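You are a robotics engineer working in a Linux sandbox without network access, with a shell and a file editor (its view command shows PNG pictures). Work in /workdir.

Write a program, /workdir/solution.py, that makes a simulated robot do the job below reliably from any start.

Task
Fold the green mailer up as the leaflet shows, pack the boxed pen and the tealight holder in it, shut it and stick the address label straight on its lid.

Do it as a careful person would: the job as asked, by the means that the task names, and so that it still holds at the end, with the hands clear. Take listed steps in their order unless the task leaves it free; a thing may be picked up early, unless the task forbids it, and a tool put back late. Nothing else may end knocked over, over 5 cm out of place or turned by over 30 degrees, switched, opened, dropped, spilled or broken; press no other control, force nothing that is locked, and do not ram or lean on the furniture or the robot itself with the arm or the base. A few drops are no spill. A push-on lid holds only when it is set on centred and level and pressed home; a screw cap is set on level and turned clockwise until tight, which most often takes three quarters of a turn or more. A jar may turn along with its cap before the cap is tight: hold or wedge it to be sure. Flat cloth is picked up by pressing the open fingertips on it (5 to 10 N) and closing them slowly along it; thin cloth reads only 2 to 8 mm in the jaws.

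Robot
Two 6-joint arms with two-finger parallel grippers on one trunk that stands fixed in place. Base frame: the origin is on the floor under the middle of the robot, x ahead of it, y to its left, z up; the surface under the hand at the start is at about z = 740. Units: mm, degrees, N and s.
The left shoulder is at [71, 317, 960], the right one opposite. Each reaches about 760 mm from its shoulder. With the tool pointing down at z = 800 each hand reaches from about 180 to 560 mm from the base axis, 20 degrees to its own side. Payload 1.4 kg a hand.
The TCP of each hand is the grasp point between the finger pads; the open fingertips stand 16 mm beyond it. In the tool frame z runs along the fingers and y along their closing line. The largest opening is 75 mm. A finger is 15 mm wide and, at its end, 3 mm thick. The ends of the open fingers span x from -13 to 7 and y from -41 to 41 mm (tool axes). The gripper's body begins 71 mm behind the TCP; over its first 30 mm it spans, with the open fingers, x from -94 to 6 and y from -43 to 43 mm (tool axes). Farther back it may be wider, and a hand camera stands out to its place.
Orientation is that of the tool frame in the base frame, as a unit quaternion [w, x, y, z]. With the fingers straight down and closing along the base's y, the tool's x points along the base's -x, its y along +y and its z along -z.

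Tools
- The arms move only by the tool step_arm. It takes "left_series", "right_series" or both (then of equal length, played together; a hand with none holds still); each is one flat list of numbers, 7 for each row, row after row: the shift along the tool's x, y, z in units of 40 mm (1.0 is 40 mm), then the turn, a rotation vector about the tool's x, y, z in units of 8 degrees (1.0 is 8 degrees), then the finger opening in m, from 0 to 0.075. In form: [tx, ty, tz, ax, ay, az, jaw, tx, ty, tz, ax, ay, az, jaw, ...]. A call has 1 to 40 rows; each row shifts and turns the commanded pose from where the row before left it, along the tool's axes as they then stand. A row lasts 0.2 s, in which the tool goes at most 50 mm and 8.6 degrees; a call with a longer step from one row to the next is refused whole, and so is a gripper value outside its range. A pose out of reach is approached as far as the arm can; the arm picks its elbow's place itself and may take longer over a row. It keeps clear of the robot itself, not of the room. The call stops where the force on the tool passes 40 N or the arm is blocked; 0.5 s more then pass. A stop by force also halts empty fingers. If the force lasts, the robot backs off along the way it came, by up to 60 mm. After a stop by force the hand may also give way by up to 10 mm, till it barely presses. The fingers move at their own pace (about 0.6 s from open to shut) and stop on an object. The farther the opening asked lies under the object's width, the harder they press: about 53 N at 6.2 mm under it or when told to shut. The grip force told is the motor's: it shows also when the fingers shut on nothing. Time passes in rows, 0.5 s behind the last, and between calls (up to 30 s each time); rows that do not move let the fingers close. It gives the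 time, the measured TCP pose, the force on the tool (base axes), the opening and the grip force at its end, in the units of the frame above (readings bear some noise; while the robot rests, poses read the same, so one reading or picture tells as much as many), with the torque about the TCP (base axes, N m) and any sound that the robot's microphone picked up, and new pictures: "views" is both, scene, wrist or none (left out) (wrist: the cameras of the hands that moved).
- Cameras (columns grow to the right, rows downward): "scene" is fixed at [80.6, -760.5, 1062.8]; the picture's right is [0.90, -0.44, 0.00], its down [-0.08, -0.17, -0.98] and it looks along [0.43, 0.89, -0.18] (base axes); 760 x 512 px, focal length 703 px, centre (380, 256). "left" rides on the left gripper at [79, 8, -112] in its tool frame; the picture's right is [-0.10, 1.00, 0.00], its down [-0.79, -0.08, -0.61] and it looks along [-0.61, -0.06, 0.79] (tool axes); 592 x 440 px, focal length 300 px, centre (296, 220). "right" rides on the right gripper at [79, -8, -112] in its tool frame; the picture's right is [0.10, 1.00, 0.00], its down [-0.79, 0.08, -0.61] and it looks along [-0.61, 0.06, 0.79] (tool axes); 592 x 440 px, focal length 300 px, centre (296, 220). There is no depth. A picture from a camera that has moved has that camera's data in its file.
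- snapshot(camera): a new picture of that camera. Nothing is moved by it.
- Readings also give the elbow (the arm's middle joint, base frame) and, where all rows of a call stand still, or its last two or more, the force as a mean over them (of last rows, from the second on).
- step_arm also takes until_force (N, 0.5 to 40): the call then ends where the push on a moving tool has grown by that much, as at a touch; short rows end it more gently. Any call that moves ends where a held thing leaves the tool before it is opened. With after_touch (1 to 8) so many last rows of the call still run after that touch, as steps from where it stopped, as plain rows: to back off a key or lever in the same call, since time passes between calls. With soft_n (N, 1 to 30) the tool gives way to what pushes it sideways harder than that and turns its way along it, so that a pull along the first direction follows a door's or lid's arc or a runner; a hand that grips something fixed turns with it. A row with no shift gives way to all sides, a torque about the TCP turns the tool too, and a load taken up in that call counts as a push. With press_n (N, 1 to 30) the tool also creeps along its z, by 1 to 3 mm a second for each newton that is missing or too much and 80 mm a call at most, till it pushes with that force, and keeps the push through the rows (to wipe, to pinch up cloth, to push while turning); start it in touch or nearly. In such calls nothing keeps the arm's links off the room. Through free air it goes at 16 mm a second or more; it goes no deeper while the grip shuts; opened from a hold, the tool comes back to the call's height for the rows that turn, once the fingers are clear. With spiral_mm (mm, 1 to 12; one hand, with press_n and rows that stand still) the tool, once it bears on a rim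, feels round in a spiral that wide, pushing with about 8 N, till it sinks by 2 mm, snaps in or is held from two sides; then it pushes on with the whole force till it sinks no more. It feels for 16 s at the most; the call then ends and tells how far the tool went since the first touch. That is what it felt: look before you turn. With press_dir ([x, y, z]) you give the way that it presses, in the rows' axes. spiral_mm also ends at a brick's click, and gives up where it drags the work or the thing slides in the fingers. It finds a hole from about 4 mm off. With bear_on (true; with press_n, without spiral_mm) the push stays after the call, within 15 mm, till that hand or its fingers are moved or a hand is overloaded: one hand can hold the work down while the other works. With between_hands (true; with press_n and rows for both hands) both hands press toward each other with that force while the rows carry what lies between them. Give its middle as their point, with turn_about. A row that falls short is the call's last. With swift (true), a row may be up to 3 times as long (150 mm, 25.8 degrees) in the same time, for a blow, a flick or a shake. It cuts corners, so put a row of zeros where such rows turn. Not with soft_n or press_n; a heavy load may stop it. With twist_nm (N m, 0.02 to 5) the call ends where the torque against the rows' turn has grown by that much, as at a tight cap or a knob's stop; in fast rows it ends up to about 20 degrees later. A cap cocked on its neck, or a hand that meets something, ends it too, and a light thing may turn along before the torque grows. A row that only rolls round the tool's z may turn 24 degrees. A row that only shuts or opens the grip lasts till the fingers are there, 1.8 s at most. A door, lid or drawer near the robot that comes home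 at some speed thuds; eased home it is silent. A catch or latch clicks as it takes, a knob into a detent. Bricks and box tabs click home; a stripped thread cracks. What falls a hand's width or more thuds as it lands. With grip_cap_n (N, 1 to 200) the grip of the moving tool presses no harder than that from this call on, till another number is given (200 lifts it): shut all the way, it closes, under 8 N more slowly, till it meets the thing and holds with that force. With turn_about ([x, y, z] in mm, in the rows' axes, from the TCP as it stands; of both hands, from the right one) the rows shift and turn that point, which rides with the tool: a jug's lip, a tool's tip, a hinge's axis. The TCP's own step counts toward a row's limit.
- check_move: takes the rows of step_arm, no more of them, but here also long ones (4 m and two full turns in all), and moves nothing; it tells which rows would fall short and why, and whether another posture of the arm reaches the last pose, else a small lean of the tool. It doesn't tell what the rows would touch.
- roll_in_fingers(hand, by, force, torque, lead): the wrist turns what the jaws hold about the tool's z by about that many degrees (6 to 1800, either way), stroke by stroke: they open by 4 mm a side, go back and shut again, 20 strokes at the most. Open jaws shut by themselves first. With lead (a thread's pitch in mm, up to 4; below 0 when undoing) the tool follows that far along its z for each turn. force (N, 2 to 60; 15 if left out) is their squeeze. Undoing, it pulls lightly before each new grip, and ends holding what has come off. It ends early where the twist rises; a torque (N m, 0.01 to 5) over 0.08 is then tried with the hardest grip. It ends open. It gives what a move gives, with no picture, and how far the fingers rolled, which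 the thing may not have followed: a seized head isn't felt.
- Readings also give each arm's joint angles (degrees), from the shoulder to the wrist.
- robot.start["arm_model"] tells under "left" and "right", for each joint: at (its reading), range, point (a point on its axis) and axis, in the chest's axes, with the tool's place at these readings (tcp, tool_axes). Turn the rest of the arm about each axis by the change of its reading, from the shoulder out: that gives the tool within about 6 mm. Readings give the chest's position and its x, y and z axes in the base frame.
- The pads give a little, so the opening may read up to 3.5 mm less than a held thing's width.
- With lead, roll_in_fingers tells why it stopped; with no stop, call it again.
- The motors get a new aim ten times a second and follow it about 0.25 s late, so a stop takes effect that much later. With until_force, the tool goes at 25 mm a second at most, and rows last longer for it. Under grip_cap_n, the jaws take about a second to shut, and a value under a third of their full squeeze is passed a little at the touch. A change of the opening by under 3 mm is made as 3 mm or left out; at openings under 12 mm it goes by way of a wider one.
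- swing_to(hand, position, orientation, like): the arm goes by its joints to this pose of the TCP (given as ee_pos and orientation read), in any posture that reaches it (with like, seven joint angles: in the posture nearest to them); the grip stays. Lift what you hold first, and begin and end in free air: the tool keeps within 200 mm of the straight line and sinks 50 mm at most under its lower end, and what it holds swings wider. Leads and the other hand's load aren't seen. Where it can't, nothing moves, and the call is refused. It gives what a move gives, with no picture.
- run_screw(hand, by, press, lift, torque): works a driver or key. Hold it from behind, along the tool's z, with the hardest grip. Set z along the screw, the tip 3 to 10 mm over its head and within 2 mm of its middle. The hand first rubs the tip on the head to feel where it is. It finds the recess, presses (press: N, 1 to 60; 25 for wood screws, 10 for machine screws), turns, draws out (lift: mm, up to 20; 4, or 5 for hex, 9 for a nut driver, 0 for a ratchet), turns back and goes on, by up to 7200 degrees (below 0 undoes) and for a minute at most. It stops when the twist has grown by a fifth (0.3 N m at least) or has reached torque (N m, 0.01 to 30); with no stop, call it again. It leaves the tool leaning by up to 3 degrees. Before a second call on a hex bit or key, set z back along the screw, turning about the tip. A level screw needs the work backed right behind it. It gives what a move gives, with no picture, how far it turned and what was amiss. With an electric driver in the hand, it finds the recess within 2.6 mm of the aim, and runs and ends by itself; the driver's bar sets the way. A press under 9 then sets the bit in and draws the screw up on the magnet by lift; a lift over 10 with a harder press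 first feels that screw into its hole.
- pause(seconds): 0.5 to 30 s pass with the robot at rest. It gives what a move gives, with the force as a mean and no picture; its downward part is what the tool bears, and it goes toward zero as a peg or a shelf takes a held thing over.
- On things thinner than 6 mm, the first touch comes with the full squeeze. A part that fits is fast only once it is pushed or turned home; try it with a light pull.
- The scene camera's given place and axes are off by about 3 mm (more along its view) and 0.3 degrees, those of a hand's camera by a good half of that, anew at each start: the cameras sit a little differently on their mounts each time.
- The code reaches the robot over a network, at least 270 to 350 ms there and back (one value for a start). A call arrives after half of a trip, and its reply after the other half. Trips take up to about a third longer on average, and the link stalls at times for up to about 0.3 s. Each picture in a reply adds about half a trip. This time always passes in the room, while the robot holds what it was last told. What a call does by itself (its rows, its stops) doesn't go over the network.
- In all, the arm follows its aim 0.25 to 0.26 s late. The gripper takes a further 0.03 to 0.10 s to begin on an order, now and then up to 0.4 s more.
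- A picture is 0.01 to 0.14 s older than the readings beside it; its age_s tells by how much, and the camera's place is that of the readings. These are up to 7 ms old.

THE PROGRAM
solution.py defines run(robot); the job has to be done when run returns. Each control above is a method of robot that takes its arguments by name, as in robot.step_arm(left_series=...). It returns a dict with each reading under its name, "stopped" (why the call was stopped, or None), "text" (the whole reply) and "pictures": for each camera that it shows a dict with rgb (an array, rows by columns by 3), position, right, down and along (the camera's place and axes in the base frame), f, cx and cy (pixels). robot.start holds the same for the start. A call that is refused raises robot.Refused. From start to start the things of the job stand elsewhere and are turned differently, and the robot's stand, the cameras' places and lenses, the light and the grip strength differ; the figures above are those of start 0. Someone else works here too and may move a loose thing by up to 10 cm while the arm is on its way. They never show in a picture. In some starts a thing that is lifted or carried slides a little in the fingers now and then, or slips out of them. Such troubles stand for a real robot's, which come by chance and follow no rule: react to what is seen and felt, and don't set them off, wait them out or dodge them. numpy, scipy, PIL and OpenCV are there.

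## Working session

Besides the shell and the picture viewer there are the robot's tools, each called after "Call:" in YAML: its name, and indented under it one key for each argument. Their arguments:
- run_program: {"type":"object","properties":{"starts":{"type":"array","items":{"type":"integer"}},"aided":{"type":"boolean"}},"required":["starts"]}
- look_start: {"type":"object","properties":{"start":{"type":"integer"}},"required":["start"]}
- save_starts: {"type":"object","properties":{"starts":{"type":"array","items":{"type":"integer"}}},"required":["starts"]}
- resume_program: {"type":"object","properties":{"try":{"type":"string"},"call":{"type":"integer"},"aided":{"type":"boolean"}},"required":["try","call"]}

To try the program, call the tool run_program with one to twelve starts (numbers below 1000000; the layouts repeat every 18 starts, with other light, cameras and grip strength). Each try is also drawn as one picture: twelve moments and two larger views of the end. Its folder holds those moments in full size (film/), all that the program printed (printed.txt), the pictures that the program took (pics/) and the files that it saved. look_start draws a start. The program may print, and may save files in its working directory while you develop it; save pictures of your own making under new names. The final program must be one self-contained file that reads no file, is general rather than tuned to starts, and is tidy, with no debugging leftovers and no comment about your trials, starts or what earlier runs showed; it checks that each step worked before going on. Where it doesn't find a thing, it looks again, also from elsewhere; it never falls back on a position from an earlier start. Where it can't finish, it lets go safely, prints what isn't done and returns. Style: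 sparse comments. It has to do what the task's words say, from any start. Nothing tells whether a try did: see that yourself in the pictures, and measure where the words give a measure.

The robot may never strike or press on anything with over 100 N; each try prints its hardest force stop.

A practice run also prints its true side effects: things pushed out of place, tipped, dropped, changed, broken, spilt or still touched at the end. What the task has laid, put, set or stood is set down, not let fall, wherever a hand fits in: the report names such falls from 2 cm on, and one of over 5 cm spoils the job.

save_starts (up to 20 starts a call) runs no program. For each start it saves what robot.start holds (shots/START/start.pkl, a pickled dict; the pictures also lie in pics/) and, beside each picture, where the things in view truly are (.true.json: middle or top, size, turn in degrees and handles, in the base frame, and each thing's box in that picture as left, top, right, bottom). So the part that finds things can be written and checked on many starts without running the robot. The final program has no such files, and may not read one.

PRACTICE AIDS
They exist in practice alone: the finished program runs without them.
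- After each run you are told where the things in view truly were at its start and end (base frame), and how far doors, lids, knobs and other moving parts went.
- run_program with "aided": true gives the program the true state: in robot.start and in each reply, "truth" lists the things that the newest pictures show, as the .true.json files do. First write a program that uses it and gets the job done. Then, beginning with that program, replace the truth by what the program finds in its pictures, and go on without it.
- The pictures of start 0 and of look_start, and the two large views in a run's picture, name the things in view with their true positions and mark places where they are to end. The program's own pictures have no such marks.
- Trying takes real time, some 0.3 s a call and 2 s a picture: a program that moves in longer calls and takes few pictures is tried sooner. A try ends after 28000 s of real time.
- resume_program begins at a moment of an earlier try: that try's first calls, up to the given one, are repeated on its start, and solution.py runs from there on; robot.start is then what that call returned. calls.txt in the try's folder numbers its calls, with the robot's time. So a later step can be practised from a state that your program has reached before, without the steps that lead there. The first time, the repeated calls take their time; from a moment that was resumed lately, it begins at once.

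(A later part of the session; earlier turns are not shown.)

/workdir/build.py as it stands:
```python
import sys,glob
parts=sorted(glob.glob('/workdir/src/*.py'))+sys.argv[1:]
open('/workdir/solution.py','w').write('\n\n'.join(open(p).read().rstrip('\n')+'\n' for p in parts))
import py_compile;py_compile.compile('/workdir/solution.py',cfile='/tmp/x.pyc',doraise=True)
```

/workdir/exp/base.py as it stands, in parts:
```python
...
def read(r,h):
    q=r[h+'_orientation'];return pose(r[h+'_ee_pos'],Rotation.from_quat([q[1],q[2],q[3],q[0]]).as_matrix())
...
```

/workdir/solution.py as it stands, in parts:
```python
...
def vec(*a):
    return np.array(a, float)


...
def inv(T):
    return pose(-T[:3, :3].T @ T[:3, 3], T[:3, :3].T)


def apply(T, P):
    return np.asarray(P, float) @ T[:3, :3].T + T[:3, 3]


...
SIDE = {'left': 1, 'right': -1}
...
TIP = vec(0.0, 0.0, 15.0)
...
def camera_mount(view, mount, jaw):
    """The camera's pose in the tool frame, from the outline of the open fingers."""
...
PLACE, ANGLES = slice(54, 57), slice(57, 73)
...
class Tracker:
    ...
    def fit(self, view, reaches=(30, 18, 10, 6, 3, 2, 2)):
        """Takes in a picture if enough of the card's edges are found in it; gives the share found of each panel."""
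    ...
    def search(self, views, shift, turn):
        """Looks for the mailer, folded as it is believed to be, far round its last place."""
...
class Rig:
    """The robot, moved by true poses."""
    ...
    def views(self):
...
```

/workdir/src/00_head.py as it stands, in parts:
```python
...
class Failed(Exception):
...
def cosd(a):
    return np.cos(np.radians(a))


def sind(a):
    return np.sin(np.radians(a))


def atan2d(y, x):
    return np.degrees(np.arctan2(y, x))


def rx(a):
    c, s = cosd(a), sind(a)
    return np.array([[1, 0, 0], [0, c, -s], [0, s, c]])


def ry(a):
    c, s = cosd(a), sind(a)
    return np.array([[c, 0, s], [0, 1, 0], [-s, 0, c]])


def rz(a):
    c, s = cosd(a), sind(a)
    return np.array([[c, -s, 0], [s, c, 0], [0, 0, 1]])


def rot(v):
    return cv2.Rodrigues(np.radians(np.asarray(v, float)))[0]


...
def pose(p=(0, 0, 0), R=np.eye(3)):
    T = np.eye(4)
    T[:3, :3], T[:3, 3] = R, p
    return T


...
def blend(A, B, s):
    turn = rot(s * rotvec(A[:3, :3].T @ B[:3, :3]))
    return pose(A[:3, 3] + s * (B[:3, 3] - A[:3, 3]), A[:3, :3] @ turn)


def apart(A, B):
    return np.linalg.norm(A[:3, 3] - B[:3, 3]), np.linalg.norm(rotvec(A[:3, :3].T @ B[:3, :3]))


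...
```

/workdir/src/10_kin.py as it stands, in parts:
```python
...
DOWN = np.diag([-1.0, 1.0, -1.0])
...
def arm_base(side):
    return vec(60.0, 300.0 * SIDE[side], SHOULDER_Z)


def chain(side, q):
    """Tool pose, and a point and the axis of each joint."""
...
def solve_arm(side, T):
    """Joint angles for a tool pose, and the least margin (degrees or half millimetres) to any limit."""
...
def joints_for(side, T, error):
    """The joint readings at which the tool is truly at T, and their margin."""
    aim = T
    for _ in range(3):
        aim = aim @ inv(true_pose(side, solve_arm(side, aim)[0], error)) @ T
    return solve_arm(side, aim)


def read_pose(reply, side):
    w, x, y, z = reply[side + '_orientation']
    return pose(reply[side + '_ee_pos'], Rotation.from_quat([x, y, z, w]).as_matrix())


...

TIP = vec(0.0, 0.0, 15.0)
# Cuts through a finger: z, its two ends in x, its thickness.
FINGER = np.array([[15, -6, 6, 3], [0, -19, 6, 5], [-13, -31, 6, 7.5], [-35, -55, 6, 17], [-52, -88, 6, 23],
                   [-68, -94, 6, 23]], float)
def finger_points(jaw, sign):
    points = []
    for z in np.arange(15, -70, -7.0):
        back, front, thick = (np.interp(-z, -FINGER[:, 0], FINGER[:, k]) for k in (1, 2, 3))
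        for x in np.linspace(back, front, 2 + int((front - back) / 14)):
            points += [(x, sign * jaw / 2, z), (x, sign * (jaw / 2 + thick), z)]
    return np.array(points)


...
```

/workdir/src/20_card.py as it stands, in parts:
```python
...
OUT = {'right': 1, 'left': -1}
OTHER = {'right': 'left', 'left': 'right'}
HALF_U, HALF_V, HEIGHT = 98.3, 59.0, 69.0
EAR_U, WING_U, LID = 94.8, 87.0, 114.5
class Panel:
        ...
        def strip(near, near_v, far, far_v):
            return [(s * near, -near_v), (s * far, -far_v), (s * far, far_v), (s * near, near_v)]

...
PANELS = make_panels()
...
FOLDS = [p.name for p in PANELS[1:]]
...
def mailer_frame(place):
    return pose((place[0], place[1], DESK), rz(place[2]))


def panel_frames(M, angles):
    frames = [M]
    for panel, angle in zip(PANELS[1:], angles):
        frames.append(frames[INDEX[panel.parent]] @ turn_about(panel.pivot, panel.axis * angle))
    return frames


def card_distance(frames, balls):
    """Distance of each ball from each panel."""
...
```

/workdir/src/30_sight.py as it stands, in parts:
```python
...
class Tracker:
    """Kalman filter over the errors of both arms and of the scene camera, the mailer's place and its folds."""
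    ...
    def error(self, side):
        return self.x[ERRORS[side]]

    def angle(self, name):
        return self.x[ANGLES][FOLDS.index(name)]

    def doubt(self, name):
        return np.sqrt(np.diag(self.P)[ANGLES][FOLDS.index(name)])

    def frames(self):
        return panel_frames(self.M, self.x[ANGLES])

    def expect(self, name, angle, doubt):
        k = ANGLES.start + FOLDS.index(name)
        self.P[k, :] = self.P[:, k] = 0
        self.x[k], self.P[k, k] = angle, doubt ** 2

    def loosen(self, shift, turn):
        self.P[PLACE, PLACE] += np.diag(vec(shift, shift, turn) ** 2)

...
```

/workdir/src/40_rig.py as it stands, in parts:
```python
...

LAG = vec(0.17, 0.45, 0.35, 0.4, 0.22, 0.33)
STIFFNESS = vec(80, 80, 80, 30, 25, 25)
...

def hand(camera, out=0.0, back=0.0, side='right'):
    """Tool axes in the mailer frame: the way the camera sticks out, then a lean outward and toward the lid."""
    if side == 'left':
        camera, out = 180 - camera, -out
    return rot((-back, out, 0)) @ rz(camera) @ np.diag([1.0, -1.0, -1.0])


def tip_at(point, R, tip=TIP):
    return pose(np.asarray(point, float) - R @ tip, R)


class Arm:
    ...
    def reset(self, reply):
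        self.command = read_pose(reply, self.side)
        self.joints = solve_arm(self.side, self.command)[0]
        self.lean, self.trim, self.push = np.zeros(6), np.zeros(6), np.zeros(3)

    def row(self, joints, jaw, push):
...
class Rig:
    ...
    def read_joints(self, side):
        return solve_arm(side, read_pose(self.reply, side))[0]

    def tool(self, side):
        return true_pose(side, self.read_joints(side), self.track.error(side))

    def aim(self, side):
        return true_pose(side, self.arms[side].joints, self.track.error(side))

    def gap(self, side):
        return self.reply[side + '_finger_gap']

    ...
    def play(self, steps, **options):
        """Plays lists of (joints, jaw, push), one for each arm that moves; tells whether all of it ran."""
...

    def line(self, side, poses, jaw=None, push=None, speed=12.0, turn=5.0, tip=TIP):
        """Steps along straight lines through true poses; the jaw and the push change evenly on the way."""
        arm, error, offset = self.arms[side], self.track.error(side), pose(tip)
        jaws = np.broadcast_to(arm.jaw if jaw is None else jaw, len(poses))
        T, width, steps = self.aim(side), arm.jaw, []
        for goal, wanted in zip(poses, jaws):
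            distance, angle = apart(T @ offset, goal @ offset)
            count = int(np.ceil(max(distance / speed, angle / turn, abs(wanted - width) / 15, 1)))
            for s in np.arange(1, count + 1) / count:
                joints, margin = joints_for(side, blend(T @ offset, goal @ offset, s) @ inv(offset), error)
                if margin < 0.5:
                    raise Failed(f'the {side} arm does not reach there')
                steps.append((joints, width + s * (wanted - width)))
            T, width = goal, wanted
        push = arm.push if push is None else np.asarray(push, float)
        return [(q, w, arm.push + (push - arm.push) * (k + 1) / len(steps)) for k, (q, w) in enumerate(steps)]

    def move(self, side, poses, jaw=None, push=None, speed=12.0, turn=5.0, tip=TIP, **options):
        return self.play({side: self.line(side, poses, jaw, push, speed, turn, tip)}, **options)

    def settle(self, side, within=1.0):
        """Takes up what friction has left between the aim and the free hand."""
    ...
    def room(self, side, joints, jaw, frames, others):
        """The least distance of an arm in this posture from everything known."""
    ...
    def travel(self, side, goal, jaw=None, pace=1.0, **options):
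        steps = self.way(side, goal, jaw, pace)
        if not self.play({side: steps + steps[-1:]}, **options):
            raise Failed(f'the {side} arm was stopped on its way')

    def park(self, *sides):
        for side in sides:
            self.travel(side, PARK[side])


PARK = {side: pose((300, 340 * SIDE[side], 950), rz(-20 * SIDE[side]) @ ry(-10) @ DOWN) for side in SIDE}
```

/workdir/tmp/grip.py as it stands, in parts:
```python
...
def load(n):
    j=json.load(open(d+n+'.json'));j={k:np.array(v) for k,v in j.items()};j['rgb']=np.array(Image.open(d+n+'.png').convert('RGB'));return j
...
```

```bash
cd /workdir && cat > tmp/t2.py <<'E'
import sys,pickle,time,json;sys.path.insert(0,'/workdir')
from solution import *
np.set_printoptions(precision=1,suppress=True,linewidth=220)
class R: pass
for s in (1,3,9):
    r=R();r.start=pickle.load(open(f'shots/{s}/start.pkl','rb'))
    m,log=pickle.load(open(f'runs/004_start{s}/log.pkl','rb'))
    g=Rig(r);V=g.views();T=g.track;T.x[PLACE]=(390,0,-80)
    sc=T.search([v for v in V if v.name=='scene'],216,90);tr=vec(*m['centre'][:2],m['yaw'])
    for v in V:
        if v.name!='scene': T.mount[v.name],q=camera_mount(v,T.mount[v.name],75)
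        ok=T.fit(v)
    for h in SIDE:
        o=[];sh=[]
        for rep in log:
            if rep['hand']!=h: continue
            g.reply=rep;v=g.views()[0];T0=inv(T.M)@v.T;ok=T.fit(v);tip=apply(inv(T.mount[h]),TIP)
            o.append(np.linalg.norm(apply(T0,tip)-apply(inv(T.M)@v.T,tip)));sh.append(v.share*10)
        print(s,h[0],np.array(o),np.array(sh).round(0).astype(int))
    print(T.place-tr,T.x[ANGLES])
E
python3 tmp/t2.py
```

```text
1 l [10.3  5.2  3.   1.2  1.9  0.8  1.5  1.   1.9  1.2  2.4  1.1  0.9  1. ] [7 8 7 7 8 8 7 8 8 8 6 7 8 6]
1 r [4.9 3.3 5.1 2.2 2.7 1.1 0.4 0.9 1.  0.6 1.  1.1 1.  0.7] [7 8 8 7 7 7 7 7 8 7 7 7 6 7]
[0.4 2.1 0.1] [-0.1 -0.   0.   0.   0.1 -0.1  0.1 -0.  -0.  -0.   0.  -0.1 -0.   0.1  0.1  0. ]
3 l [3.6 2.1 0.2 3.8 1.7 0.7 0.7 1.2 2.1 1.8 1.  1.  0.9 2.2] [8 7 7 8 7 8 8 8 7 8 7 7 8 7]
3 r [3.6 1.8 1.9 0.5 1.2 0.4 1.5 2.1 0.5 1.1 0.3 0.3 1.  1. ] [7 8 7 8 8 8 8 8 8 7 7 7 7 7]
[ 8.3 -0.7 -0.4] [-0.1  0.   0.2 -0.2  0.1  0.1  0.1  0.1  0.1  0.   0.1 -0.1  0.   0.1  0.1 -0.2]
9 l [3.6 4.6 1.7 1.7 2.1 0.6 0.4 1.2 0.8 1.4 1.3 1.9 1.1 0.8] [8 9 8 8 8 8 8 7 7 8 7 8 9 8]
9 r [2.4 3.  2.4 1.9 1.8 2.2 1.5 0.5 0.2 1.5 1.4 0.9 0.3 0.7] [7 8 7 7 8 8 6 7 8 7 6 7 8 6]
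[ 3.  -1.  -0.6] [-0.  -0.2  0.2 -0.1  0.1 -0.   0.1 -0.  -0.  -0.1  0.1  0.  -0.   0.2  0.2  0.1]
```

```bash
cd /workdir && mkdir -p tmp/state && cat > src/50_job.py <<'E'
# ---------------------------------------------------------------- finding the way round

SURVEY = ((0, 0, 0), (-25, 20, -85), (-20, -25, 85), (10, 25, 50), (-40, 0, 0), (5, -30, -50), (-30, 0, 60), (-30, 0, -60))


def look(rig, *cameras):
    """Takes pictures and brings the mailer's place and folds up to date."""
    views = []
    for camera in cameras:
        rig.reply = {**rig.reply, **rig.robot.snapshot(camera=camera)}
        views += rig.views()
    return [view for view in views if rig.track.fit(view)]


def find_blank(rig):
    """Finds the flat blank, and learns from it where hands and cameras truly are."""
    track, views = rig.track, rig.views()
    track.x[PLACE] = 390, 0, -80
    track.search([view for view in views if view.name == 'scene'], 240, 100)
    for view in views:
        track.fit(view)
    rig.park('right', 'left')
    for side in SIDE:
        taken, others = 0, np.vstack(rig.parts(OTHER[side]))
        for pitch, roll, spin in SURVEY:
            spot = apply(track.M, (-30 * SIDE[side], 20, 0))
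            way = spot - arm_base(side)
            R = rz(atan2d(way[1], way[0])) @ ry(pitch) @ rx(roll) @ rz(spin) @ DOWN
            T = tip_at(spot - 115 * R[:, 2], R)
            joints, margin = joints_for(side, T, track.error(side))
            if taken == 6 or margin < 4 or rig.room(side, joints, 75, track.frames(), others) < 30:
                continue
            rig.travel(side, T, views='wrist')
            view = rig.views()[0]
            if not taken:
                track.mount[side], _ = camera_mount(view, track.mount[side], rig.gap(side))
            taken += track.fit(view)
        rig.park(side)
E
cat > exp/dev.py <<'E'
import pickle,os,time,traceback
np.set_printoptions(precision=1,suppress=True,linewidth=220)
SHORT={'front wall':'front','back wall':'back','right outer wall':'right outer','left outer wall':'left outer','right wall top':'right top','left wall top':'left top','right inner wall':'right inner','left inner wall':'left inner','tuck flap':'tuck','left lid wing':'left wing','right lid wing':'right wing'}
ABBR=lambda n:n if ' ' not in n else ''.join(w[0] for w in n.split()).capitalize()
class Spy:
    def __init__(s,robot): s._r=robot;s.start=robot.start;s.n=0;s.ang={};s.things={};s.note(robot.start);s.log=[]
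    def note(s,r):
        s.last=r
        for t in r.get('truth',[]):
            s.things[t['name']]=t
            if t['name'].startswith('green mailer ') and 'now' in t: s.ang[SHORT.get(t['name'][13:],t['name'][13:])]=t['now']
    def __getattr__(s,name):
        f=getattr(s._r,name)
        if name=='Refused': return f
        def call(**k):
            r=f(**k);s.n+=1;s.note(r)
            extra=[l for l in r['text'].split('\n') if not any(w in l for w in ('_ee_pos','_orientation','_wrist_','_finger_gap','_grasp_force','_joint angles','_elbow','mean force','chest','joints allow','picture')) and not l.startswith('t:') and l.strip()]
            if extra or r.get('stopped'): print('   !',s.n,r.get('stopped') or '',*extra)
            return r
        return call
def key(r): return '/workdir/tmp/state/%s_%s_%s.pkl'%(r['t'],r['left_ee_pos'],r['right_ee_pos'])
def say(rig,tag,side=None,tip=TIP):
    s=rig.robot;m=s.things.get('green mailer');Mi=inv(rig.track.M);o=[]
    for h in ([side] if side else []):
        o+=['aim',apply(Mi@rig.aim(h),tip),'got',apply(Mi@rig.tool(h),tip),'F',Mi[:3,:3]@rig.reply[h+'_wrist_force'],'gap',rig.gap(h)]
    if m: o+=['dM',true_place(rig)-rig.track.place,*(['tilt',m['tilt'],'z',m['centre'][2]] if m['tilt'] or m['centre'][2]>742 else [])]
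    print(s.n,tag,*o,' '.join('%s=%d'%(ABBR(k),v) for k,v in s.ang.items() if abs(v)>=2))
def true_place(rig):
    m=rig.robot.things['green mailer'];return vec(*m['centre'][:2],m['yaw'])+getattr(rig,'gauge',0)
def cheat(rig):
    rig.track.x[PLACE]=true_place(rig)
    for k,v in rig.robot.ang.items(): rig.track.expect(k,v,2)
def est(rig):
    print('    est-true',rig.track.place-true_place(rig),' '.join('%s=%.0f/%d(%.0f)'%(ABBR(k),rig.track.angle(k),v,rig.track.doubt(k)) for k,v in rig.robot.ang.items() if abs(rig.track.angle(k)-v)>=2.5))
_fit=Tracker.fit
def fit_logged(self,view,*a,**k):
    rec=dict(x=self.x.copy(),P=self.P.copy(),mount=dict(self.mount),n=SPY.n,name=view.name,ang=dict(SPY.ang),m=SPY.things.get('green mailer'),reply={k:v for k,v in SPY.last.items() if k!='truth'},gauge=getattr(RIG,'gauge',0))
    ok=_fit(self,view,*a,**k)
    pickle.dump(rec,open('fits.pkl','ab'))
    if not ok or view.surprise>40 or view.share<.55: print('   fit',SPY.n,view.name,ok,'share %.2f of %d surprise %.0f'%(view.share,len(view.good),view.surprise))
    return ok
Tracker.fit=fit_logged
def stages(robot,steps,stop=None):
    global SPY,RIG
    spy=SPY=Spy(robot);rig=RIG=Rig(spy);done=[]
    if robot.start['t']>0:
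        d=pickle.load(open(key(robot.start),'rb'));done=d['done'];rig.__dict__.update(d['rig']);spy.n=d['n'];spy.ang={**d['ang'],**spy.ang};spy.things={**d['things'],**spy.things}
        rig.track=Tracker();rig.track.__dict__.update(d['track'])
        for h in SIDE: a=Arm(h,robot.start);a.__dict__.update(d['arms'][h]);rig.arms[h]=a
    def save(name):
        done.append(name)
        pickle.dump(dict(done=done,rig={k:v for k,v in rig.__dict__.items() if k not in('robot','reply','track','arms')},track=rig.track.__dict__,arms={h:a.__dict__ for h,a in rig.arms.items()},n=spy.n,ang=spy.ang,things=spy.things),open(key(rig.reply),'wb'))
        print('== %s done: call %d t %.0f'%(name,spy.n,rig.reply['t']))
    try:
        for name,f in steps:
            if name in done: continue
            f(rig)
            if name=='find' and 'green mailer' in spy.things: rig.gauge=rig.track.place-true_place(rig);rig.gauge[2]=0;print('gauge',rig.gauge)
            save(name)
            if name==stop: break
    except Exception: print(traceback.format_exc()[-900:])
def snap(rig,*c):
    for x in c: rig.reply={**rig.reply,**rig.robot.snapshot(camera=x)}
E
cat > exp/e2.py <<'E'
def press_test(rig):
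    M=rig.track.M
    for side,R,p in (('left',hand(-30,0,0,'left'),(-30,0)),('left',hand(-90,35,-10,'left'),(-30,0)),('left',hand(0,35,-10,'left'),(-30,0)),('right',hand(-90,0,-30),(30,0)),('right',hand(-90,45,0),(30,0))):
        if side=='right' and rig.arms['left'].jaw==0: rig.travel('left',PARK['left'],jaw=75)
        g=lambda z:M@tip_at((*p,z),R)
        rig.travel(side,g(30),jaw=0);rig.move(side,[g(8)],speed=6);say(rig,'above',side);rig.settle(side);say(rig,'settled',side)
        rig.move(side,[g(3)],speed=3)
        for F in (3,8,14):
            rig.move(side,[g(3)]*3,push=(0,0,-F));say(rig,'press %d'%F,side)
            a=rig.arms[side];pickle.dump((side,a.joints,solve_arm(side,a.command)[0],rig.read_joints(side),rig.reply[side+'_wrist_force'],rig.reply[side+'_wrist_torque']),open('press.pkl','ab'))
        rig.move(side,[g(3)]*2,push=(0,0,0));rig.move(side,[g(30)]);say(rig,'up',side)
def run(robot): stages(robot,[('find',find_blank),('press',press_test)])
E
python3 build.py exp/dev.py exp/e2.py
```

```text
(no output)
```

Call:
run_program:
  starts: [3]
  aided: true

```text
start 3: the program ran to its end; ended at 146 s after 68 calls; force stops 0; side effects: none; picture: runs/014_start3/film.png
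truly, at the start (base frame, mm): green mailer middle [384.0, -3.0, 741.0], turned -75.0 degrees; boxed pen middle [456.0, 402.0, 758.0], turned -58.0 degrees; green mailer inside top [387.0, -2.0, 743.0], turned -75.0 degrees; tealight holder middle [388.0, 339.0, 759.0], turned -60.0 degrees; address label middle [360.0, -433.0, 815.0], turned -111.0 degrees; green mailer right front ear middle [326.0, -144.0, 741.0], turned to -0.0 degrees (shut 90.0, open 0.0); green mailer front wall middle [294.0, -27.0, 741.0], turned to 0.0 degrees (shut 90.0, open 0.0); green mailer right outer wall middle [418.0, -131.0, 741.0], turned to -0.0 degrees (shut 90.0, open 0.0); green mailer left inner wall middle [330.0, 198.0, 741.0], turned to 0.0 degrees (shut 90.0, open 0.0); green mailer left wall top middle [339.0, 162.0, 741.0], turned to 0.0 degrees (shut 90.0, open 0.0); green mailer right wall top middle [428.0, -168.0, 741.0], turned to 0.0 degrees (shut 90.0, open 0.0); green mailer left outer wall middle [349.0, 126.0, 741.0], turned to -0.0 degrees (shut 90.0, open 0.0); green mailer right inner wall middle [437.0, -204.0, 741.0], turned to 0.0 degrees (shut 90.0, open 0.0); green mailer left back ear middle [441.0, 138.0, 741.0], turned to 0.0 degrees (shut 90.0, open 0.0); green mailer left front ear middle [263.0, 91.0, 741.0], turned to -0.0 degrees (shut 90.0, open 0.0); green mailer right back ear middle [504.0, -96.0, 741.0], turned to 0.0 degrees (shut 90.0, open 0.0)
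truly, at the end (base frame, mm): green mailer middle [386.0, -5.0, 741.0], turned -75.0 degrees; boxed pen middle [456.0, 402.0, 758.0], turned -58.0 degrees; green mailer inside top [390.0, -4.0, 743.0], turned -75.0 degrees; tealight holder middle [388.0, 339.0, 759.0], turned -60.0 degrees; address label middle [360.0, -433.0, 815.0], turned -111.0 degrees; green mailer right outer wall middle [421.0, -134.0, 742.0], turned to 0.0 degrees (shut 90.0, open 0.0); green mailer front wall middle [296.0, -29.0, 742.0], turned to 0.0 degrees (shut 90.0, open 0.0); green mailer back wall middle [476.0, 19.0, 742.0], turned to 0.0 degrees (shut 90.0, open 0.0); green mailer right front ear middle [329.0, -146.0, 742.0], turned to 0.0 degrees (shut 90.0, open 0.0); green mailer right back ear middle [507.0, -98.0, 742.0], turned to 0.0 degrees (shut 90.0, open 0.0); green mailer right wall top middle [431.0, -170.0, 742.0], turned to -0.0 degrees (shut 90.0, open 0.0); green mailer right inner wall middle [440.0, -206.0, 742.0], turned to -0.0 degrees (shut 90.0, open 0.0); green mailer left outer wall middle [351.0, 123.0, 742.0], turned to 0.0 degrees (shut 90.0, open 0.0); green mailer left front ear middle [265.0, 88.0, 742.0], turned to 0.0 degrees (shut 90.0, open 0.0); green mailer left back ear middle [443.0, 136.0, 742.0], turned to 0.0 degrees (shut 90.0, open 0.0); green mailer lid middle [565.0, 43.0, 742.0], turned to -0.0 degrees (shut 90.0, open 0.0)
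truly, parts that move: green mailer right front ear turns from 90 (shut) to 0 (open) degrees: -0 at the start, -0 to -0 on the way, 0 at the end; green mailer front wall turns from 90 (shut) to 0 (open) degrees: 0 at the start, 0 to 0 on the way, 0 at the end; green mailer right outer wall turns from 90 (shut) to 0 (open) degrees: -0 at the start, -0 to -0 on the way, 0 at the end; green mailer left inner wall turns from 90 (shut) to 0 (open) degrees: 0 at the start, 0 to 0 on the way, -0 at the end; green mailer left wall top turns from 90 (shut) to 0 (open) degrees: 0 at the start, 0 to 0 on the way, -0 at the end; green mailer right wall top turns from 90 (shut) to 0 (open) degrees: 0 at the start, 0 to 0 on the way, -0 at the end; green mailer left outer wall turns from 90 (shut) to 0 (open) degrees: -0 at the start, -0 to -0 on the way, 0 at the end; green mailer right inner wall turns from 90 (shut) to 0 (open) degrees: 0 at the start, 0 to 0 on the way, -0 at the end
[-30.  -0.  30.] got [-28.1   1.2  33. ] F [ 0.4 -1.  -0.9] gap 0.0 dM [0.  0.  0.3] 
27 above aim [-30.   0.   8.] got [-32.1  -1.7   5.6] F [-0.1 -0.7  1.2] gap 0.0 dM [0.  0.  0.3] 
30 settled aim [-30.   0.   8.] got [-30.6   0.2   6.7] F [ 2.4  1.7 -4.3] gap 0.0 dM [0.  0.  0.3] 
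32 press 3 aim [-30.   0.   3.] got [-29.9   0.9   4.6] F [-1.1 -0.3  4.5] gap 0.0 dM [0.  0.  0.3] 
33 press 8 aim [-30.   0.   3.] got [-30.4   0.6   3.6] F [-4.4 -3.2  8.4] gap 0.0 dM [0.  0.  0.3] 
34 press 14 aim [-30.   0.   3.] got [-30.5  -0.2   2.7] F [-4.   0.2 14.5] gap 0.0 dM [0.  0.  0.3] 
36 up aim [-30.   0.  30.] got [-28.1   4.7  34.8] F [ 4.1  4.7 -3.2] gap 0.0 dM [ 0.  -1.   0.3] 
38 above aim [-30.   0.   8.] got [-28.2   1.8   9.6] F [-0.2  0.1  1.7] gap 0.0 dM [ 0.  -1.   0.3] 
39 settled aim [-30.   0.   8.] got [-29.7  -0.1   8. ] F [-0.4  1.5  2.5] gap 0.0 dM [ 0.  -1.   0.3] 
41 press 3 aim [-30.   0.   3.] got [-28.1   1.5   6.3] F [-2.2 -0.4  6.5] gap 0.0 dM [ 1.  -2.   0.3] 
42 press 8 aim [-30.   0.   3.] got [-28.6   1.4   5.2] F [-3.4 -1.7 14.2] gap 0.0 dM [ 1.  -2.   0.3] 
43 press 14 aim [-30.   0.   3.] got [-29.6   0.8   4.6] F [-7.9 -5.6 19.5] gap 0.0 dM [ 1.  -2.   0.3] 
45 up aim [-30.   0.  30.] got [-27.8   3.7  32.8] F [ 1.7  2.3 -1. ] gap 0.0 dM [ 2.  -2.   0.3] 
48 above aim [30. -0.  8.] got [29.7 -1.3  6.5] F [-0.5  0.9  1.1] gap 0.0 dM [ 2.  -2.   0.3] 
51 settled aim [30. -0.  8.] got [30.4  0.5  7.4] F [-1.2  1.3  0.6] gap 0.0 dM [ 2.  -2.   0.3] 
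53 press 3 aim [30. -0.  3.] got [29.9  1.5  5.7] F [ 0.3 -1.   5.7] gap 0.0 dM [ 2.  -2.   0.3] 
54 press 8 aim [30. -0.  3.] got [30.3  1.2  5.1] F [-0.9 -0.9 12.6] gap 0.0 dM [ 2.  -2.   0.3] 
55 press 14 aim [30. -0.  3.] got [30.2  0.2  4.3] F [ 1.5 -5.3 17.6] gap 0.0 dM [ 2.  -2.   0.3] 
57 up aim [30. -0. 30.] got [29.7  2.9 33.3] F [ 0.3 -0.7 -1.9] gap 0.0 dM [ 2.  -2.   0.3] 
59 above aim [30. -0.  8.] got [29.7 -1.5  6. ] F [ 0.8  4.6 -1.8] gap 0.0 dM [ 2.  -2.   0.3] 
62 settled aim [30. -0.  8.] got [30.2 -0.8  5.9] F [-0.3  0.8 -0.4] gap 0.0 dM [ 2.  -2.   0.3] 
64 press 3 aim [30. -0.  3.] got [30.6 -1.   5.2] F [ 0.2 -1.2  3.6] gap 0.0 dM [ 2.  -2.   0.3] 
65 press 8 aim [30. -0.  3.] got [29.4 -1.6  4.3] F [ 0.5 -1.6  6.9] gap 0.0 dM [ 2.  -2.   0.3] 
66 press 14 aim [30. -0.  3.] got [29.5 -2.2  3.3] F [ 3.6  4.3 10.2] gap 0.0 dM [ 2.  -2.   0.3] 
68 up aim [30. -0. 30.] got [29.5 -2.6 33. ] F [ 0.6 -0.2 -0.7] gap 0.0 dM [ 2.  -2.   0.3] 
== press done: call 68 t 146
```

```bash
cd /workdir && head -12 runs/014_start3/printed.txt; sed -n 20,28p runs/014_start3/calls.txt | cut -c1-150; cat > exp/e2.py <<'E'
def lag_test(rig):
    np.set_printoptions(precision=2)
    LAG[:]=0
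    M=rig.track.M;rng=np.random.default_rng(0)
    for side in ('left',):
        rig.travel(side,M@tip_at((-30,0,80),hand(-70,20,-10,side)),jaw=0)
        for sp,extra in ((3,0),(12,0),(30,0),(12,3)):
            E=[];S=[];X=[]
            for k in range(10):
                a=rig.arms[side];q0=a.joints
                T=M@tip_at(vec(-30,0,80)+rng.uniform(-25,25,3),hand(-70+rng.uniform(-8,8),20+rng.uniform(-6,6),-10+rng.uniform(-6,6),side))
                rig.move(side,[T]*(1+extra),speed=sp,turn=max(2,sp/4))
                E.append(rig.read_joints(side)-a.joints);S.append(np.sign(a.joints-q0));X.append(apply(rig.tool(side),TIP)-apply(T,TIP))
            E,S=np.array(E),np.array(S);c=np.array([np.linalg.lstsq(np.c_[S[:,j],np.ones(10)],E[:,j],rcond=None)[0] for j in range(6)])
            print(sp,extra,'lag',-c[:,0],'bias',c[:,1],'rest',(E-S*c[:,0]-c[:,1]).std(0),'tip',np.mean(X,0),np.std(X,0))
def run(robot): stages(robot,[('find',find_blank),('lag',lag_test)])
E
python3 build.py exp/dev.py exp/e2.py
```

```text
gauge [ 7.  -1.1  0. ]
== find done: call 15 t 61
17 above aim [-30.  -0.   8.] got [-30.1  -2.2   5.9] F [ 0.4 -0.3  1.5] gap 0.0 dM [0.  0.  0.3] 
19 settled aim [-30.  -0.   8.] got [-29.5   0.3   7.2] F [-1.4 -2.9  1. ] gap 0.0 dM [0.  0.  0.3] 
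21 press 3 aim [-30.  -0.   3.] got [-29.9  -0.6   3.2] F [-4.3 -2.5  4.1] gap 0.0 dM [0.  0.  0.3] 
22 press 8 aim [-30.  -0.   3.] got [-29.5  -0.6   3.1] F [ 0.4 -0.9  7.8] gap 0.0 dM [0.  0.  0.3] 
23 press 14 aim [-30.  -0.   3.] got [-30.1  -0.9   2.5] F [-2.6 -3.3 13.2] gap 0.0 dM [0.  0.  0.3] 
25 up aim [-30.  -0.  30.] got [-28.1   1.2  33. ] F [ 0.4 -1.  -0.9] gap 0.0 dM [0.  0.  0.3] 
27 above aim [-30.   0.   8.] got [-32.1  -1.7   5.6] F [-0.1 -0.7  1.2] gap 0.0 dM [0.  0.  0.3] 
30 settled aim [-30.   0.   8.] got [-30.6   0.2   6.7] F [ 2.4  1.7 -4.3] gap 0.0 dM [0.  0.  0.3] 
32 press 3 aim [-30.   0.   3.] got [-29.9   0.9   4.6] F [-1.1 -0.3  4.5] gap 0.0 dM [0.  0.  0.3] 
33 press 8 aim [-30.   0.   3.] got [-30.4   0.6   3.6] F [-4.4 -3.2  8.4] gap 0.0 dM [0.  0.  0.3] 
20 69.4 s step_arm
21 70.9 s step_arm
22 72.4 s step_arm
23 73.9 s step_arm
24 75.1 s step_arm
25 76.6 s step_arm
26 80.4 s step_arm
27 82.0 s step_arm
28 83.1 s step_arm
```

Call:
resume_program:
  try: "014_start3"
  call: 15
  aided: true

```text
start 3: the program crashed; ended at 61 s after 0 calls; force stops 0; side effects: none; picture: runs/015_start3/film.png
truly, at the start (base frame, mm): green mailer middle [384.0, -3.0, 741.0], turned -75.0 degrees; boxed pen middle [456.0, 402.0, 758.0], turned -58.0 degrees; green mailer inside top [387.0, -2.0, 743.0], turned -75.0 degrees; tealight holder middle [388.0, 339.0, 759.0], turned -60.0 degrees; address label middle [360.0, -433.0, 815.0], turned -111.0 degrees; green mailer right front ear middle [326.0, -144.0, 741.0], turned to -0.0 degrees (shut 90.0, open 0.0); green mailer front wall middle [294.0, -27.0, 741.0], turned to 0.0 degrees (shut 90.0, open 0.0); green mailer right outer wall middle [418.0, -131.0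, 741.0], turned to -0.0 degrees (shut 90.0, open 0.0); green mailer left inner wall middle [330.0, 198.0, 741.0], turned to 0.0 degrees (shut 90.0, open 0.0); green mailer left wall top middle [339.0, 162.0, 741.0], turned to 0.0 degrees (shut 90.0, open 0.0); green mailer right wall top middle [428.0, -168.0, 741.0], turned to 0.0 degrees (shut 90.0, open 0.0); green mailer left outer wall middle [349.0, 126.0, 741.0], turned to -0.0 degrees (shut 90.0, open 0.0); green mailer right inner wall middle [437.0, -204.0, 741.0], turned to 0.0 degrees (shut 90.0, open 0.0); green mailer left back ear middle [441.0, 138.0, 741.0], turned to 0.0 degrees (shut 90.0, open 0.0); green mailer left front ear middle [263.0, 91.0, 741.0], turned to -0.0 degrees (shut 90.0, open 0.0); green mailer right back ear middle [504.0, -96.0, 741.0], turned to 0.0 degrees (shut 90.0, open 0.0)
truly, at the end (base frame, mm): green mailer middle [384.0, -3.0, 741.0], turned -75.0 degrees; boxed pen middle [456.0, 402.0, 758.0], turned -58.0 degrees; green mailer inside top [387.0, -2.0, 743.0], turned -75.0 degrees; tealight holder middle [388.0, 339.0, 759.0], turned -60.0 degrees; address label middle [360.0, -433.0, 815.0], turned -111.0 degrees; label feeder middle [397.0, -448.0, 777.0], turned -111.0 degrees; order board middle [413.0, 376.0, 744.0], turned -60.0 degrees; green mailer left inner wall middle [330.0, 198.0, 741.0], turned to 0.0 degrees (shut 90.0, open 0.0); green mailer left wall top middle [339.0, 162.0, 741.0], turned to 0.0 degrees (shut 90.0, open 0.0); green mailer right inner wall middle [437.0, -204.0, 741.0], turned to 0.0 degrees (shut 90.0, open 0.0); green mailer right front ear middle [326.0, -144.0, 741.0], turned to -0.0 degrees (shut 90.0, open 0.0); green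 mailer right wall top middle [428.0, -168.0, 741.0], turned to 0.0 degrees (shut 90.0, open 0.0); green mailer left outer wall middle [349.0, 126.0, 741.0], turned to -0.0 degrees (shut 90.0, open 0.0); green mailer right outer wall middle [418.0, -131.0, 741.0], turned to -0.0 degrees (shut 90.0, open 0.0); green mailer left front ear middle [263.0, 91.0, 741.0], turned to -0.0 degrees (shut 90.0, open 0.0); green mailer left back ear middle [441.0, 138.0, 741.0], turned to 0.0 degrees (shut 90.0, open 0.0)
truly, parts that move: green mailer right front ear turns from 90 (shut) to 0 (open) degrees: -0 at the start, -0 to -0 on the way, -0 at the end; green mailer front wall turns from 90 (shut) to 0 (open) degrees: 0 at the start, 0 to 0 on the way, 0 at the end; green mailer right outer wall turns from 90 (shut) to 0 (open) degrees: -0 at the start, -0 to -0 on the way, -0 at the end; green mailer left inner wall turns from 90 (shut) to 0 (open) degrees: 0 at the start, 0 to 0 on the way, 0 at the end; green mailer left wall top turns from 90 (shut) to 0 (open) degrees: 0 at the start, 0 to 0 on the way, 0 at the end; green mailer right wall top turns from 90 (shut) to 0 (open) degrees: 0 at the start, 0 to 0 on the way, 0 at the end; green mailer left outer wall turns from 90 (shut) to 0 (open) degrees: -0 at the start, -0 to -0 on the way, -0 at the end; green mailer right inner wall turns from 90 (shut) to 0 (open) degrees: 0 at the start, 0 to 0 on the way, 0 at the end
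Traceback (most recent call last):
  File "solution.py", line 905, in run
    def run(robot): stages(robot,[('find',find_blank),('lag',lag_test)])
                    ~~~~~~^^^^^^^^^^^^^^^^^^^^^^^^^^^^^^^^^^^^^^^^^^^^^^
  File "solution.py", line 871, in stages
    d=pickle.load(open(key(robot.start),'rb'));done=d['done'];rig.__dict__.update(d['rig']);spy.n=d['n'];spy.ang={**d['ang'],**spy.ang};spy.things={**d['things'],**spy.things}
                  ~~~~^^^^^^^^^^^^^^^^^^^^^^^
FileNotFoundError: [Errno 2] No such file or directory: '/workdir/tmp/state/60.8_[289.5, 339.9, 949.4]_[292.9, -339.8, 950.5].pkl'
```

```bash
cd /workdir && ls -la tmp/state; head -17 runs/014_start3/calls.txt; ls runs/014_start3 runs/015_start3; wc -l solution.py
```

```text
total 112
drwxr-xr-x 2 agent agent  4096 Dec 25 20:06 .
drwxr-xr-x 3 agent agent  4096 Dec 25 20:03 ..
-rw-r--r-- 1 agent agent 50170 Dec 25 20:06 145.5_[292.3, 341.5, 949.1]_[394.2, -42.7, 781.9].pkl
-rw-r--r-- 1 agent agent 50088 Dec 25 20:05 60.8_[289.4, 340.0, 949.4]_[292.7, -339.9, 950.6].pkl
1 4.3 s step_arm
2 6.2 s step_arm
3 9.5 s step_arm
4 13.5 s step_arm
5 20.1 s step_arm
6 22.7 s step_arm
7 27.7 s step_arm
8 31.5 s step_arm
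9 34.8 s step_arm
10 38.8 s step_arm
11 45.2 s step_arm
12 49.6 s step_arm
13 52.8 s step_arm
14 57.8 s step_arm
15 60.8 s step_arm
16 64.3 s step_arm
17 66.0 s step_arm
runs/014_start3:
calls.txt
film
film.png
fits.pkl
pics
press.pkl
printed.txt
solution.py

runs/015_start3:
calls.txt
film
film.png
printed.txt
solution.py
905 solution.py
```

```bash
cd /workdir && python3 - <<'E'
s=open('exp/dev.py').read()
s=s.replace("def say(","""def nearest(r):
    import glob
    F=glob.glob('/workdir/tmp/state/*.pkl');me=np.r_[r['t']*5,r['left_ee_pos'],r['right_ee_pos']]
    def d(f):
        a,b,c=os.path.basename(f)[:-4].split('_');return np.linalg.norm(np.r_[float(a)*5,eval(b),eval(c)]-me)
    f=min(F,key=d);print('resume',os.path.basename(f)[:8],'off %.1f'%d(f));return f
def say(""").replace("open(key(robot.start),'rb')","open(nearest(robot.start),'rb')")
open('exp/dev.py','w').write(s)
E
python3 build.py exp/dev.py exp/e2.py
```

```text
(no output)
```

Call:
resume_program:
  try: "014_start3"
  call: 15

```text
start 3: the program ran to its end; ended at 153 s after 41 calls; force stops 0; side effects: none; picture: runs/016_start3/film.png
truly, at the start (base frame, mm): green mailer middle [384.0, -3.0, 741.0], turned -75.0 degrees; boxed pen middle [456.0, 402.0, 758.0], turned -58.0 degrees; green mailer inside top [387.0, -2.0, 743.0], turned -75.0 degrees; tealight holder middle [388.0, 339.0, 759.0], turned -60.0 degrees; address label middle [360.0, -433.0, 815.0], turned -111.0 degrees; green mailer right front ear middle [326.0, -144.0, 741.0], turned to -0.0 degrees (shut 90.0, open 0.0); green mailer front wall middle [294.0, -27.0, 741.0], turned to 0.0 degrees (shut 90.0, open 0.0); green mailer right outer wall middle [418.0, -131.0, 741.0], turned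 to -0.0 degrees (shut 90.0, open 0.0); green mailer left inner wall middle [330.0, 198.0, 741.0], turned to 0.0 degrees (shut 90.0, open 0.0); green mailer left wall top middle [339.0, 162.0, 741.0], turned to 0.0 degrees (shut 90.0, open 0.0); green mailer right wall top middle [428.0, -168.0, 741.0], turned to 0.0 degrees (shut 90.0, open 0.0); green mailer left outer wall middle [349.0, 126.0, 741.0], turned to -0.0 degrees (shut 90.0, open 0.0); green mailer right inner wall middle [437.0, -204.0, 741.0], turned to 0.0 degrees (shut 90.0, open 0.0); green mailer left back ear middle [441.0, 138.0, 741.0], turned to 0.0 degrees (shut 90.0, open 0.0); green mailer left front ear middle [263.0, 91.0, 741.0], turned to -0.0 degrees (shut 90.0, open 0.0); green mailer right back ear middle [504.0, -96.0, 741.0], turned to 0.0 degrees (shut 90.0, open 0.0)
truly, at the end (base frame, mm): green mailer middle [384.0, -3.0, 741.0], turned -75.0 degrees; boxed pen middle [456.0, 402.0, 758.0], turned -58.0 degrees; green mailer inside top [387.0, -2.0, 743.0], turned -75.0 degrees; tealight holder middle [388.0, 339.0, 759.0], turned -60.0 degrees; address label middle [360.0, -433.0, 815.0], turned -111.0 degrees; green mailer left outer wall middle [349.0, 126.0, 741.0], turned to -0.0 degrees (shut 90.0, open 0.0); green mailer back wall middle [474.0, 21.0, 741.0], turned to -0.0 degrees (shut 90.0, open 0.0); green mailer front wall middle [294.0, -27.0, 741.0], turned to 0.0 degrees (shut 90.0, open 0.0); green mailer left back ear middle [441.0, 138.0, 741.0], turned to 0.0 degrees (shut 90.0, open 0.0); green mailer left front ear middle [263.0, 91.0, 741.0], turned to -0.0 degrees (shut 90.0, open 0.0); green mailer left wall top middle [339.0, 162.0, 741.0], turned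 to 0.0 degrees (shut 90.0, open 0.0); green mailer left inner wall middle [330.0, 198.0, 741.0], turned to 0.0 degrees (shut 90.0, open 0.0); green mailer right outer wall middle [418.0, -131.0, 741.0], turned to -0.0 degrees (shut 90.0, open 0.0); green mailer lid middle [563.0, 45.0, 741.0], turned to -0.0 degrees (shut 90.0, open 0.0); green mailer left lid wing middle [534.0, 154.0, 741.0], turned to 0.0 degrees (shut 90.0, open 0.0); green mailer right back ear middle [504.0, -96.0, 741.0], turned to 0.0 degrees (shut 90.0, open 0.0)
truly, parts that move: green mailer right front ear turns from 90 (shut) to 0 (open) degrees: -0 at the start, -0 to -0 on the way, -0 at the end; green mailer front wall turns from 90 (shut) to 0 (open) degrees: 0 at the start, 0 to 0 on the way, 0 at the end; green mailer right outer wall turns from 90 (shut) to 0 (open) degrees: -0 at the start, -0 to -0 on the way, -0 at the end; green mailer left inner wall turns from 90 (shut) to 0 (open) degrees: 0 at the start, 0 to 0 on the way, 0 at the end; green mailer left wall top turns from 90 (shut) to 0 (open) degrees: 0 at the start, 0 to 0 on the way, 0 at the end; green mailer right wall top turns from 90 (shut) to 0 (open) degrees: 0 at the start, 0 to 0 on the way, 0 at the end; green mailer left outer wall turns from 90 (shut) to 0 (open) degrees: -0 at the start, -0 to -0 on the way, -0 at the end; green mailer right inner wall turns from 90 (shut) to 0 (open) degrees: 0 at the start, 0 to 0 on the way, 0 at the end
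resume 60.8_[28 off 0.3
3 0 lag [0.18 0.38 0.07 0.06 0.33 0.18] bias [ 0.06 -0.04  0.3  -0.26 -0.14 -0.03] rest [0.08 0.08 0.18 0.3  0.07 0.17] tip [-0.34  0.63 -0.86] [0.87 0.92 2.52]
12 0 lag [0.17 0.41 0.33 0.27 0.26 0.23] bias [ 0.11 -0.08  0.41 -0.36 -0.21 -0.07] rest [0.05 0.11 0.17 0.16 0.11 0.15] tip [-0.36  0.59 -0.28] [0.8  1.26 1.97]
30 0 lag [0.09 0.3  0.31 0.19 0.15 0.17] bias [ 0.17 -0.11  0.33 -0.38 -0.28 -0.11] rest [0.13 0.17 0.17 0.22 0.14 0.11] tip [-0.23  0.84 -1.02] [1.47 0.66 2.21]
12 3 lag [0.15 0.34 0.25 0.27 0.18 0.23] bias [ 0.16 -0.12  0.41 -0.33 -0.35 -0.19] rest [0.07 0.12 0.23 0.21 0.14 0.1 ] tip [-0.48  0.42 -0.49] [0.8  1.24 2.66]
== lag done: call 56 t 153
```

```bash
cd /workdir && python3 - <<'E'
s=open('src/10_kin.py').read()
s=s.replace("TIP = vec(0.0, 0.0, 15.0)","TIP = vec(0.0, 0.0, 16.5)").replace("[[15, -6, 6, 3]","[[16, -6, 6, 3]").replace("np.arange(15, -70, -7.0)","np.arange(16, -70, -7.0)")
open('src/10_kin.py','w').write(s)
s=open('src/40_rig.py').read()
s=s.replace("LAG = vec(0.17, 0.45, 0.35, 0.4, 0.22, 0.33)","LAG = vec(0.15, 0.34, 0.25, 0.22, 0.2, 0.2)")
s=s.replace('''        self.lean, self.trim, self.push = np.zeros(6), np.zeros(6), np.zeros(3)
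''','''        self.lean, self.trim, self.push, self.rests = np.zeros(6), np.zeros(6), np.zeros(3), 1

    def rested(self, reply):
        """Where the free hand comes to rest tells what pose the robot is really aiming at."""
        self.rests += 1
        expected = chain(self.side, self.joints + self.trim)[0]
        nearer = blend(expected, read_pose(reply, self.side), max(0.12, 1 / self.rests))
        self.command = nearer @ inv(expected) @ self.command
''')
a=s.index("    def line(self");b=s.index("    def move(self")
s=s[:a]+'''    def line(self, side, poses, jaw=None, push=None, speed=12.0, turn=5.0, tip=TIP):
        """Steps along straight lines through true poses, each with its jaw opening and its push."""
        arm, error, offset = self.arms[side], self.track.error(side), pose(tip)
        jaws = np.broadcast_to(arm.jaw if jaw is None else jaw, len(poses))
        pushes = np.broadcast_to(arm.push if push is None else push, (len(poses), 3))
        last, steps = (self.aim(side) @ offset, arm.jaw, arm.push), []
        for goal in zip([T @ offset for T in poses], jaws, pushes):
            distance, angle = apart(last[0], goal[0])
            count = int(np.ceil(max(distance / speed, angle / turn, abs(goal[1] - last[1]) / 15,
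                                    np.linalg.norm(goal[2] - last[2]) / 5, 1)))
            for s in np.arange(1, count + 1) / count:
                joints, margin = joints_for(side, blend(last[0], goal[0], s) @ inv(offset), error)
                if margin < 0.5:
                    raise Failed(f'the {side} arm does not reach there')
                steps.append((joints, last[1] + s * (goal[1] - last[1]), last[2] + s * (goal[2] - last[2])))
            last = goal
        return steps

'''+s[b:]
s=s.replace('''            raise Failed(f'the {side} arm was stopped on its way')
''','''            raise Failed(f'the {side} arm was stopped on its way')
        self.arms[side].rested(self.reply)
''')
a=s.index("def hand(camera");b=s.index("def tip_at")
s=s[:a]+s[b:]
s+='''

class Hand:
    """A hand led in the mailer's frame as the right one would be; the left one does the mirror image."""

    def __init__(self, rig, side, M=None):
        self.rig, self.side, self.M = rig, side, rig.track.M if M is None else M
        self.flip, self.tip = vec(OUT[side], 1, 1), TIP

    def finger(self, x, y):
        self.tip = TIP + vec(x, y * OUT[self.side], 0)
        return self

    def at(self, point, camera, out=0.0, back=0.0):
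        """The tip at a point; the camera sticks out toward an angle, and the tool leans outward and back."""
        R = self.flip[:, None] * (rot((-back, out, 0)) @ rz(camera)) * vec(1, -OUT[self.side], -1)
        return self.M @ tip_at(self.flip * point, R, self.tip)

    def force(self, push):
        return None if push is None else (self.flip * np.asarray(push, float)) @ self.M[:3, :3].T

    def travel(self, T, jaw=None, **options):
        self.rig.travel(self.side, T, jaw, **options)

    def steps(self, poses, jaw=None, push=None, speed=12.0, turn=5.0):
        return self.rig.line(self.side, poses, jaw, self.force(push), speed, turn, self.tip)

    def move(self, poses, jaw=None, push=None, speed=12.0, turn=5.0, **options):
        if not self.rig.play({self.side: self.steps(poses, jaw, push, speed, turn)}, **options):
            raise Failed(f'the {self.side} arm was stopped')
'''
open('src/40_rig.py','w').write(s)
s=open('exp/dev.py').read()
s+='''
def tell(h,tag): say(h.rig,tag,h.side,h.tip)
def clear(rig,side,tag=''):
    """least distances of the arm as it stands from each panel (true angles)"""
    ang=[rig.robot.ang.get(n,0) for n in FOLDS];F=panel_frames(mailer_frame(true_place(rig)),ang)
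    o=[]
    for name,p in zip(('f+','f-','body','wrist','boom','cam'),rig.parts(side)):
        d=card_distance(F,p).min(1);o+=['%s:%s=%.0f'%(name,ABBR(PANELS[k].name),d[k]) for k in np.argsort(d)[:3] if d[k]<4]
    print('     near',tag,*o)
'''
open('exp/dev.py','w').write(s)
E
cat > exp/e2.py <<'E'
def press(h,point,stance,force):
    h.travel(h.at((*point,35),*stance),jaw=0)
    h.move([h.at((*point,8),*stance),h.at((*point,4),*stance),h.at((*point,4),*stance)],push=[(0,0,0),(0,0,0),(0,0,-force)],speed=7)
def hold(rig):
    snap(rig,'scene')
    h=Hand(rig,'left');press(h,(0,-20),(-20,15,-35),14);tell(h,'hold')
def lift(rig):
    w=Hand(rig,'right').finger(0,-15);v=95
    w.travel(w.at((160,v,30),-90,22),jaw=30,views='both');V=rig.views()
    for x in V: rig.track.loosen(2,1);rig.track.fit(x)
    est(rig);w=Hand(rig,'right').finger(0,-15)
    w.move([w.at((158,v,6),-90,22),w.at((158,v,1),-90,22),w.at((149.7,v,1),-90,22),w.at((149.7,v,1),-90,22)],push=[(0,0,0),(0,0,-3),(-1,0,-2.5),(-5,0,-1)],speed=5);tell(w,'pushed')
    for a0 in (5,20,35):
        A=np.arange(a0,a0+11,5)
        w.move([w.at((EAR_U+54.9*cosd(a),v,1.3+54.9*sind(a)),-90,22-a) for a in A],push=[(-5*cosd(a),0,-5*sind(a)+.3) for a in A]);tell(w,'arc %d'%A[-1])
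    w.move([w.at((EAR_U+75*cosd(a),v,1.3+75*sind(a)),-90,0),w.at((170,v,40),-90,30)],push=(0,0,0),views='wrist');tell(w,'off')
def under(rig):
    w=Hand(rig,'right');v=108;S=(-90,45,0)
    w.move([w.at((162,v,15),*S)],jaw=0)
    w.move([w.at((160,v,2),*S),w.at((143,v,2),*S)],push=(0,0,-1.5),speed=6);tell(w,'under')
    w.move([w.at((135,v,12),*S),w.at((110,v,8),*S),w.at((100,v,6),*S)],push=(0,0,0),speed=6);tell(w,'at crease');clear(rig,'right')
    def on(a,u,r=48,off=0): return (u,HALF_V+r*cosd(a)+off*sind(a),1.3+r*sind(a)-off*cosd(a))
    w.move([w.at(on(16,97),*S),w.at(on(20,85),*S)],speed=6);tell(w,'in');clear(rig,'right')
    for A in ((30,45),(60,75),(90,105),(120,135),(145,155),(160,165)):
        w.move([w.at(on(a,np.interp(a,(20,80),(85,72)),48,np.interp(a,(20,70,160),(0,7,3))),*S) for a in A],speed=8);tell(w,'wall %d'%A[-1]);clear(rig,'right');clear(rig,'left')
    snap(rig,'scene')
    w.move([w.at(on(a,72,48,7),*S) for a in (150,130,110,90,70,60)]+[w.at(on(55,150,60,7),*S)],views='both');tell(w,'released')
def run(robot): stages(robot,[('find',find_blank),('hold',hold),('lift',lift),('under',under)])
E
python3 build.py exp/dev.py exp/e2.py
```

```text
(no output)
```

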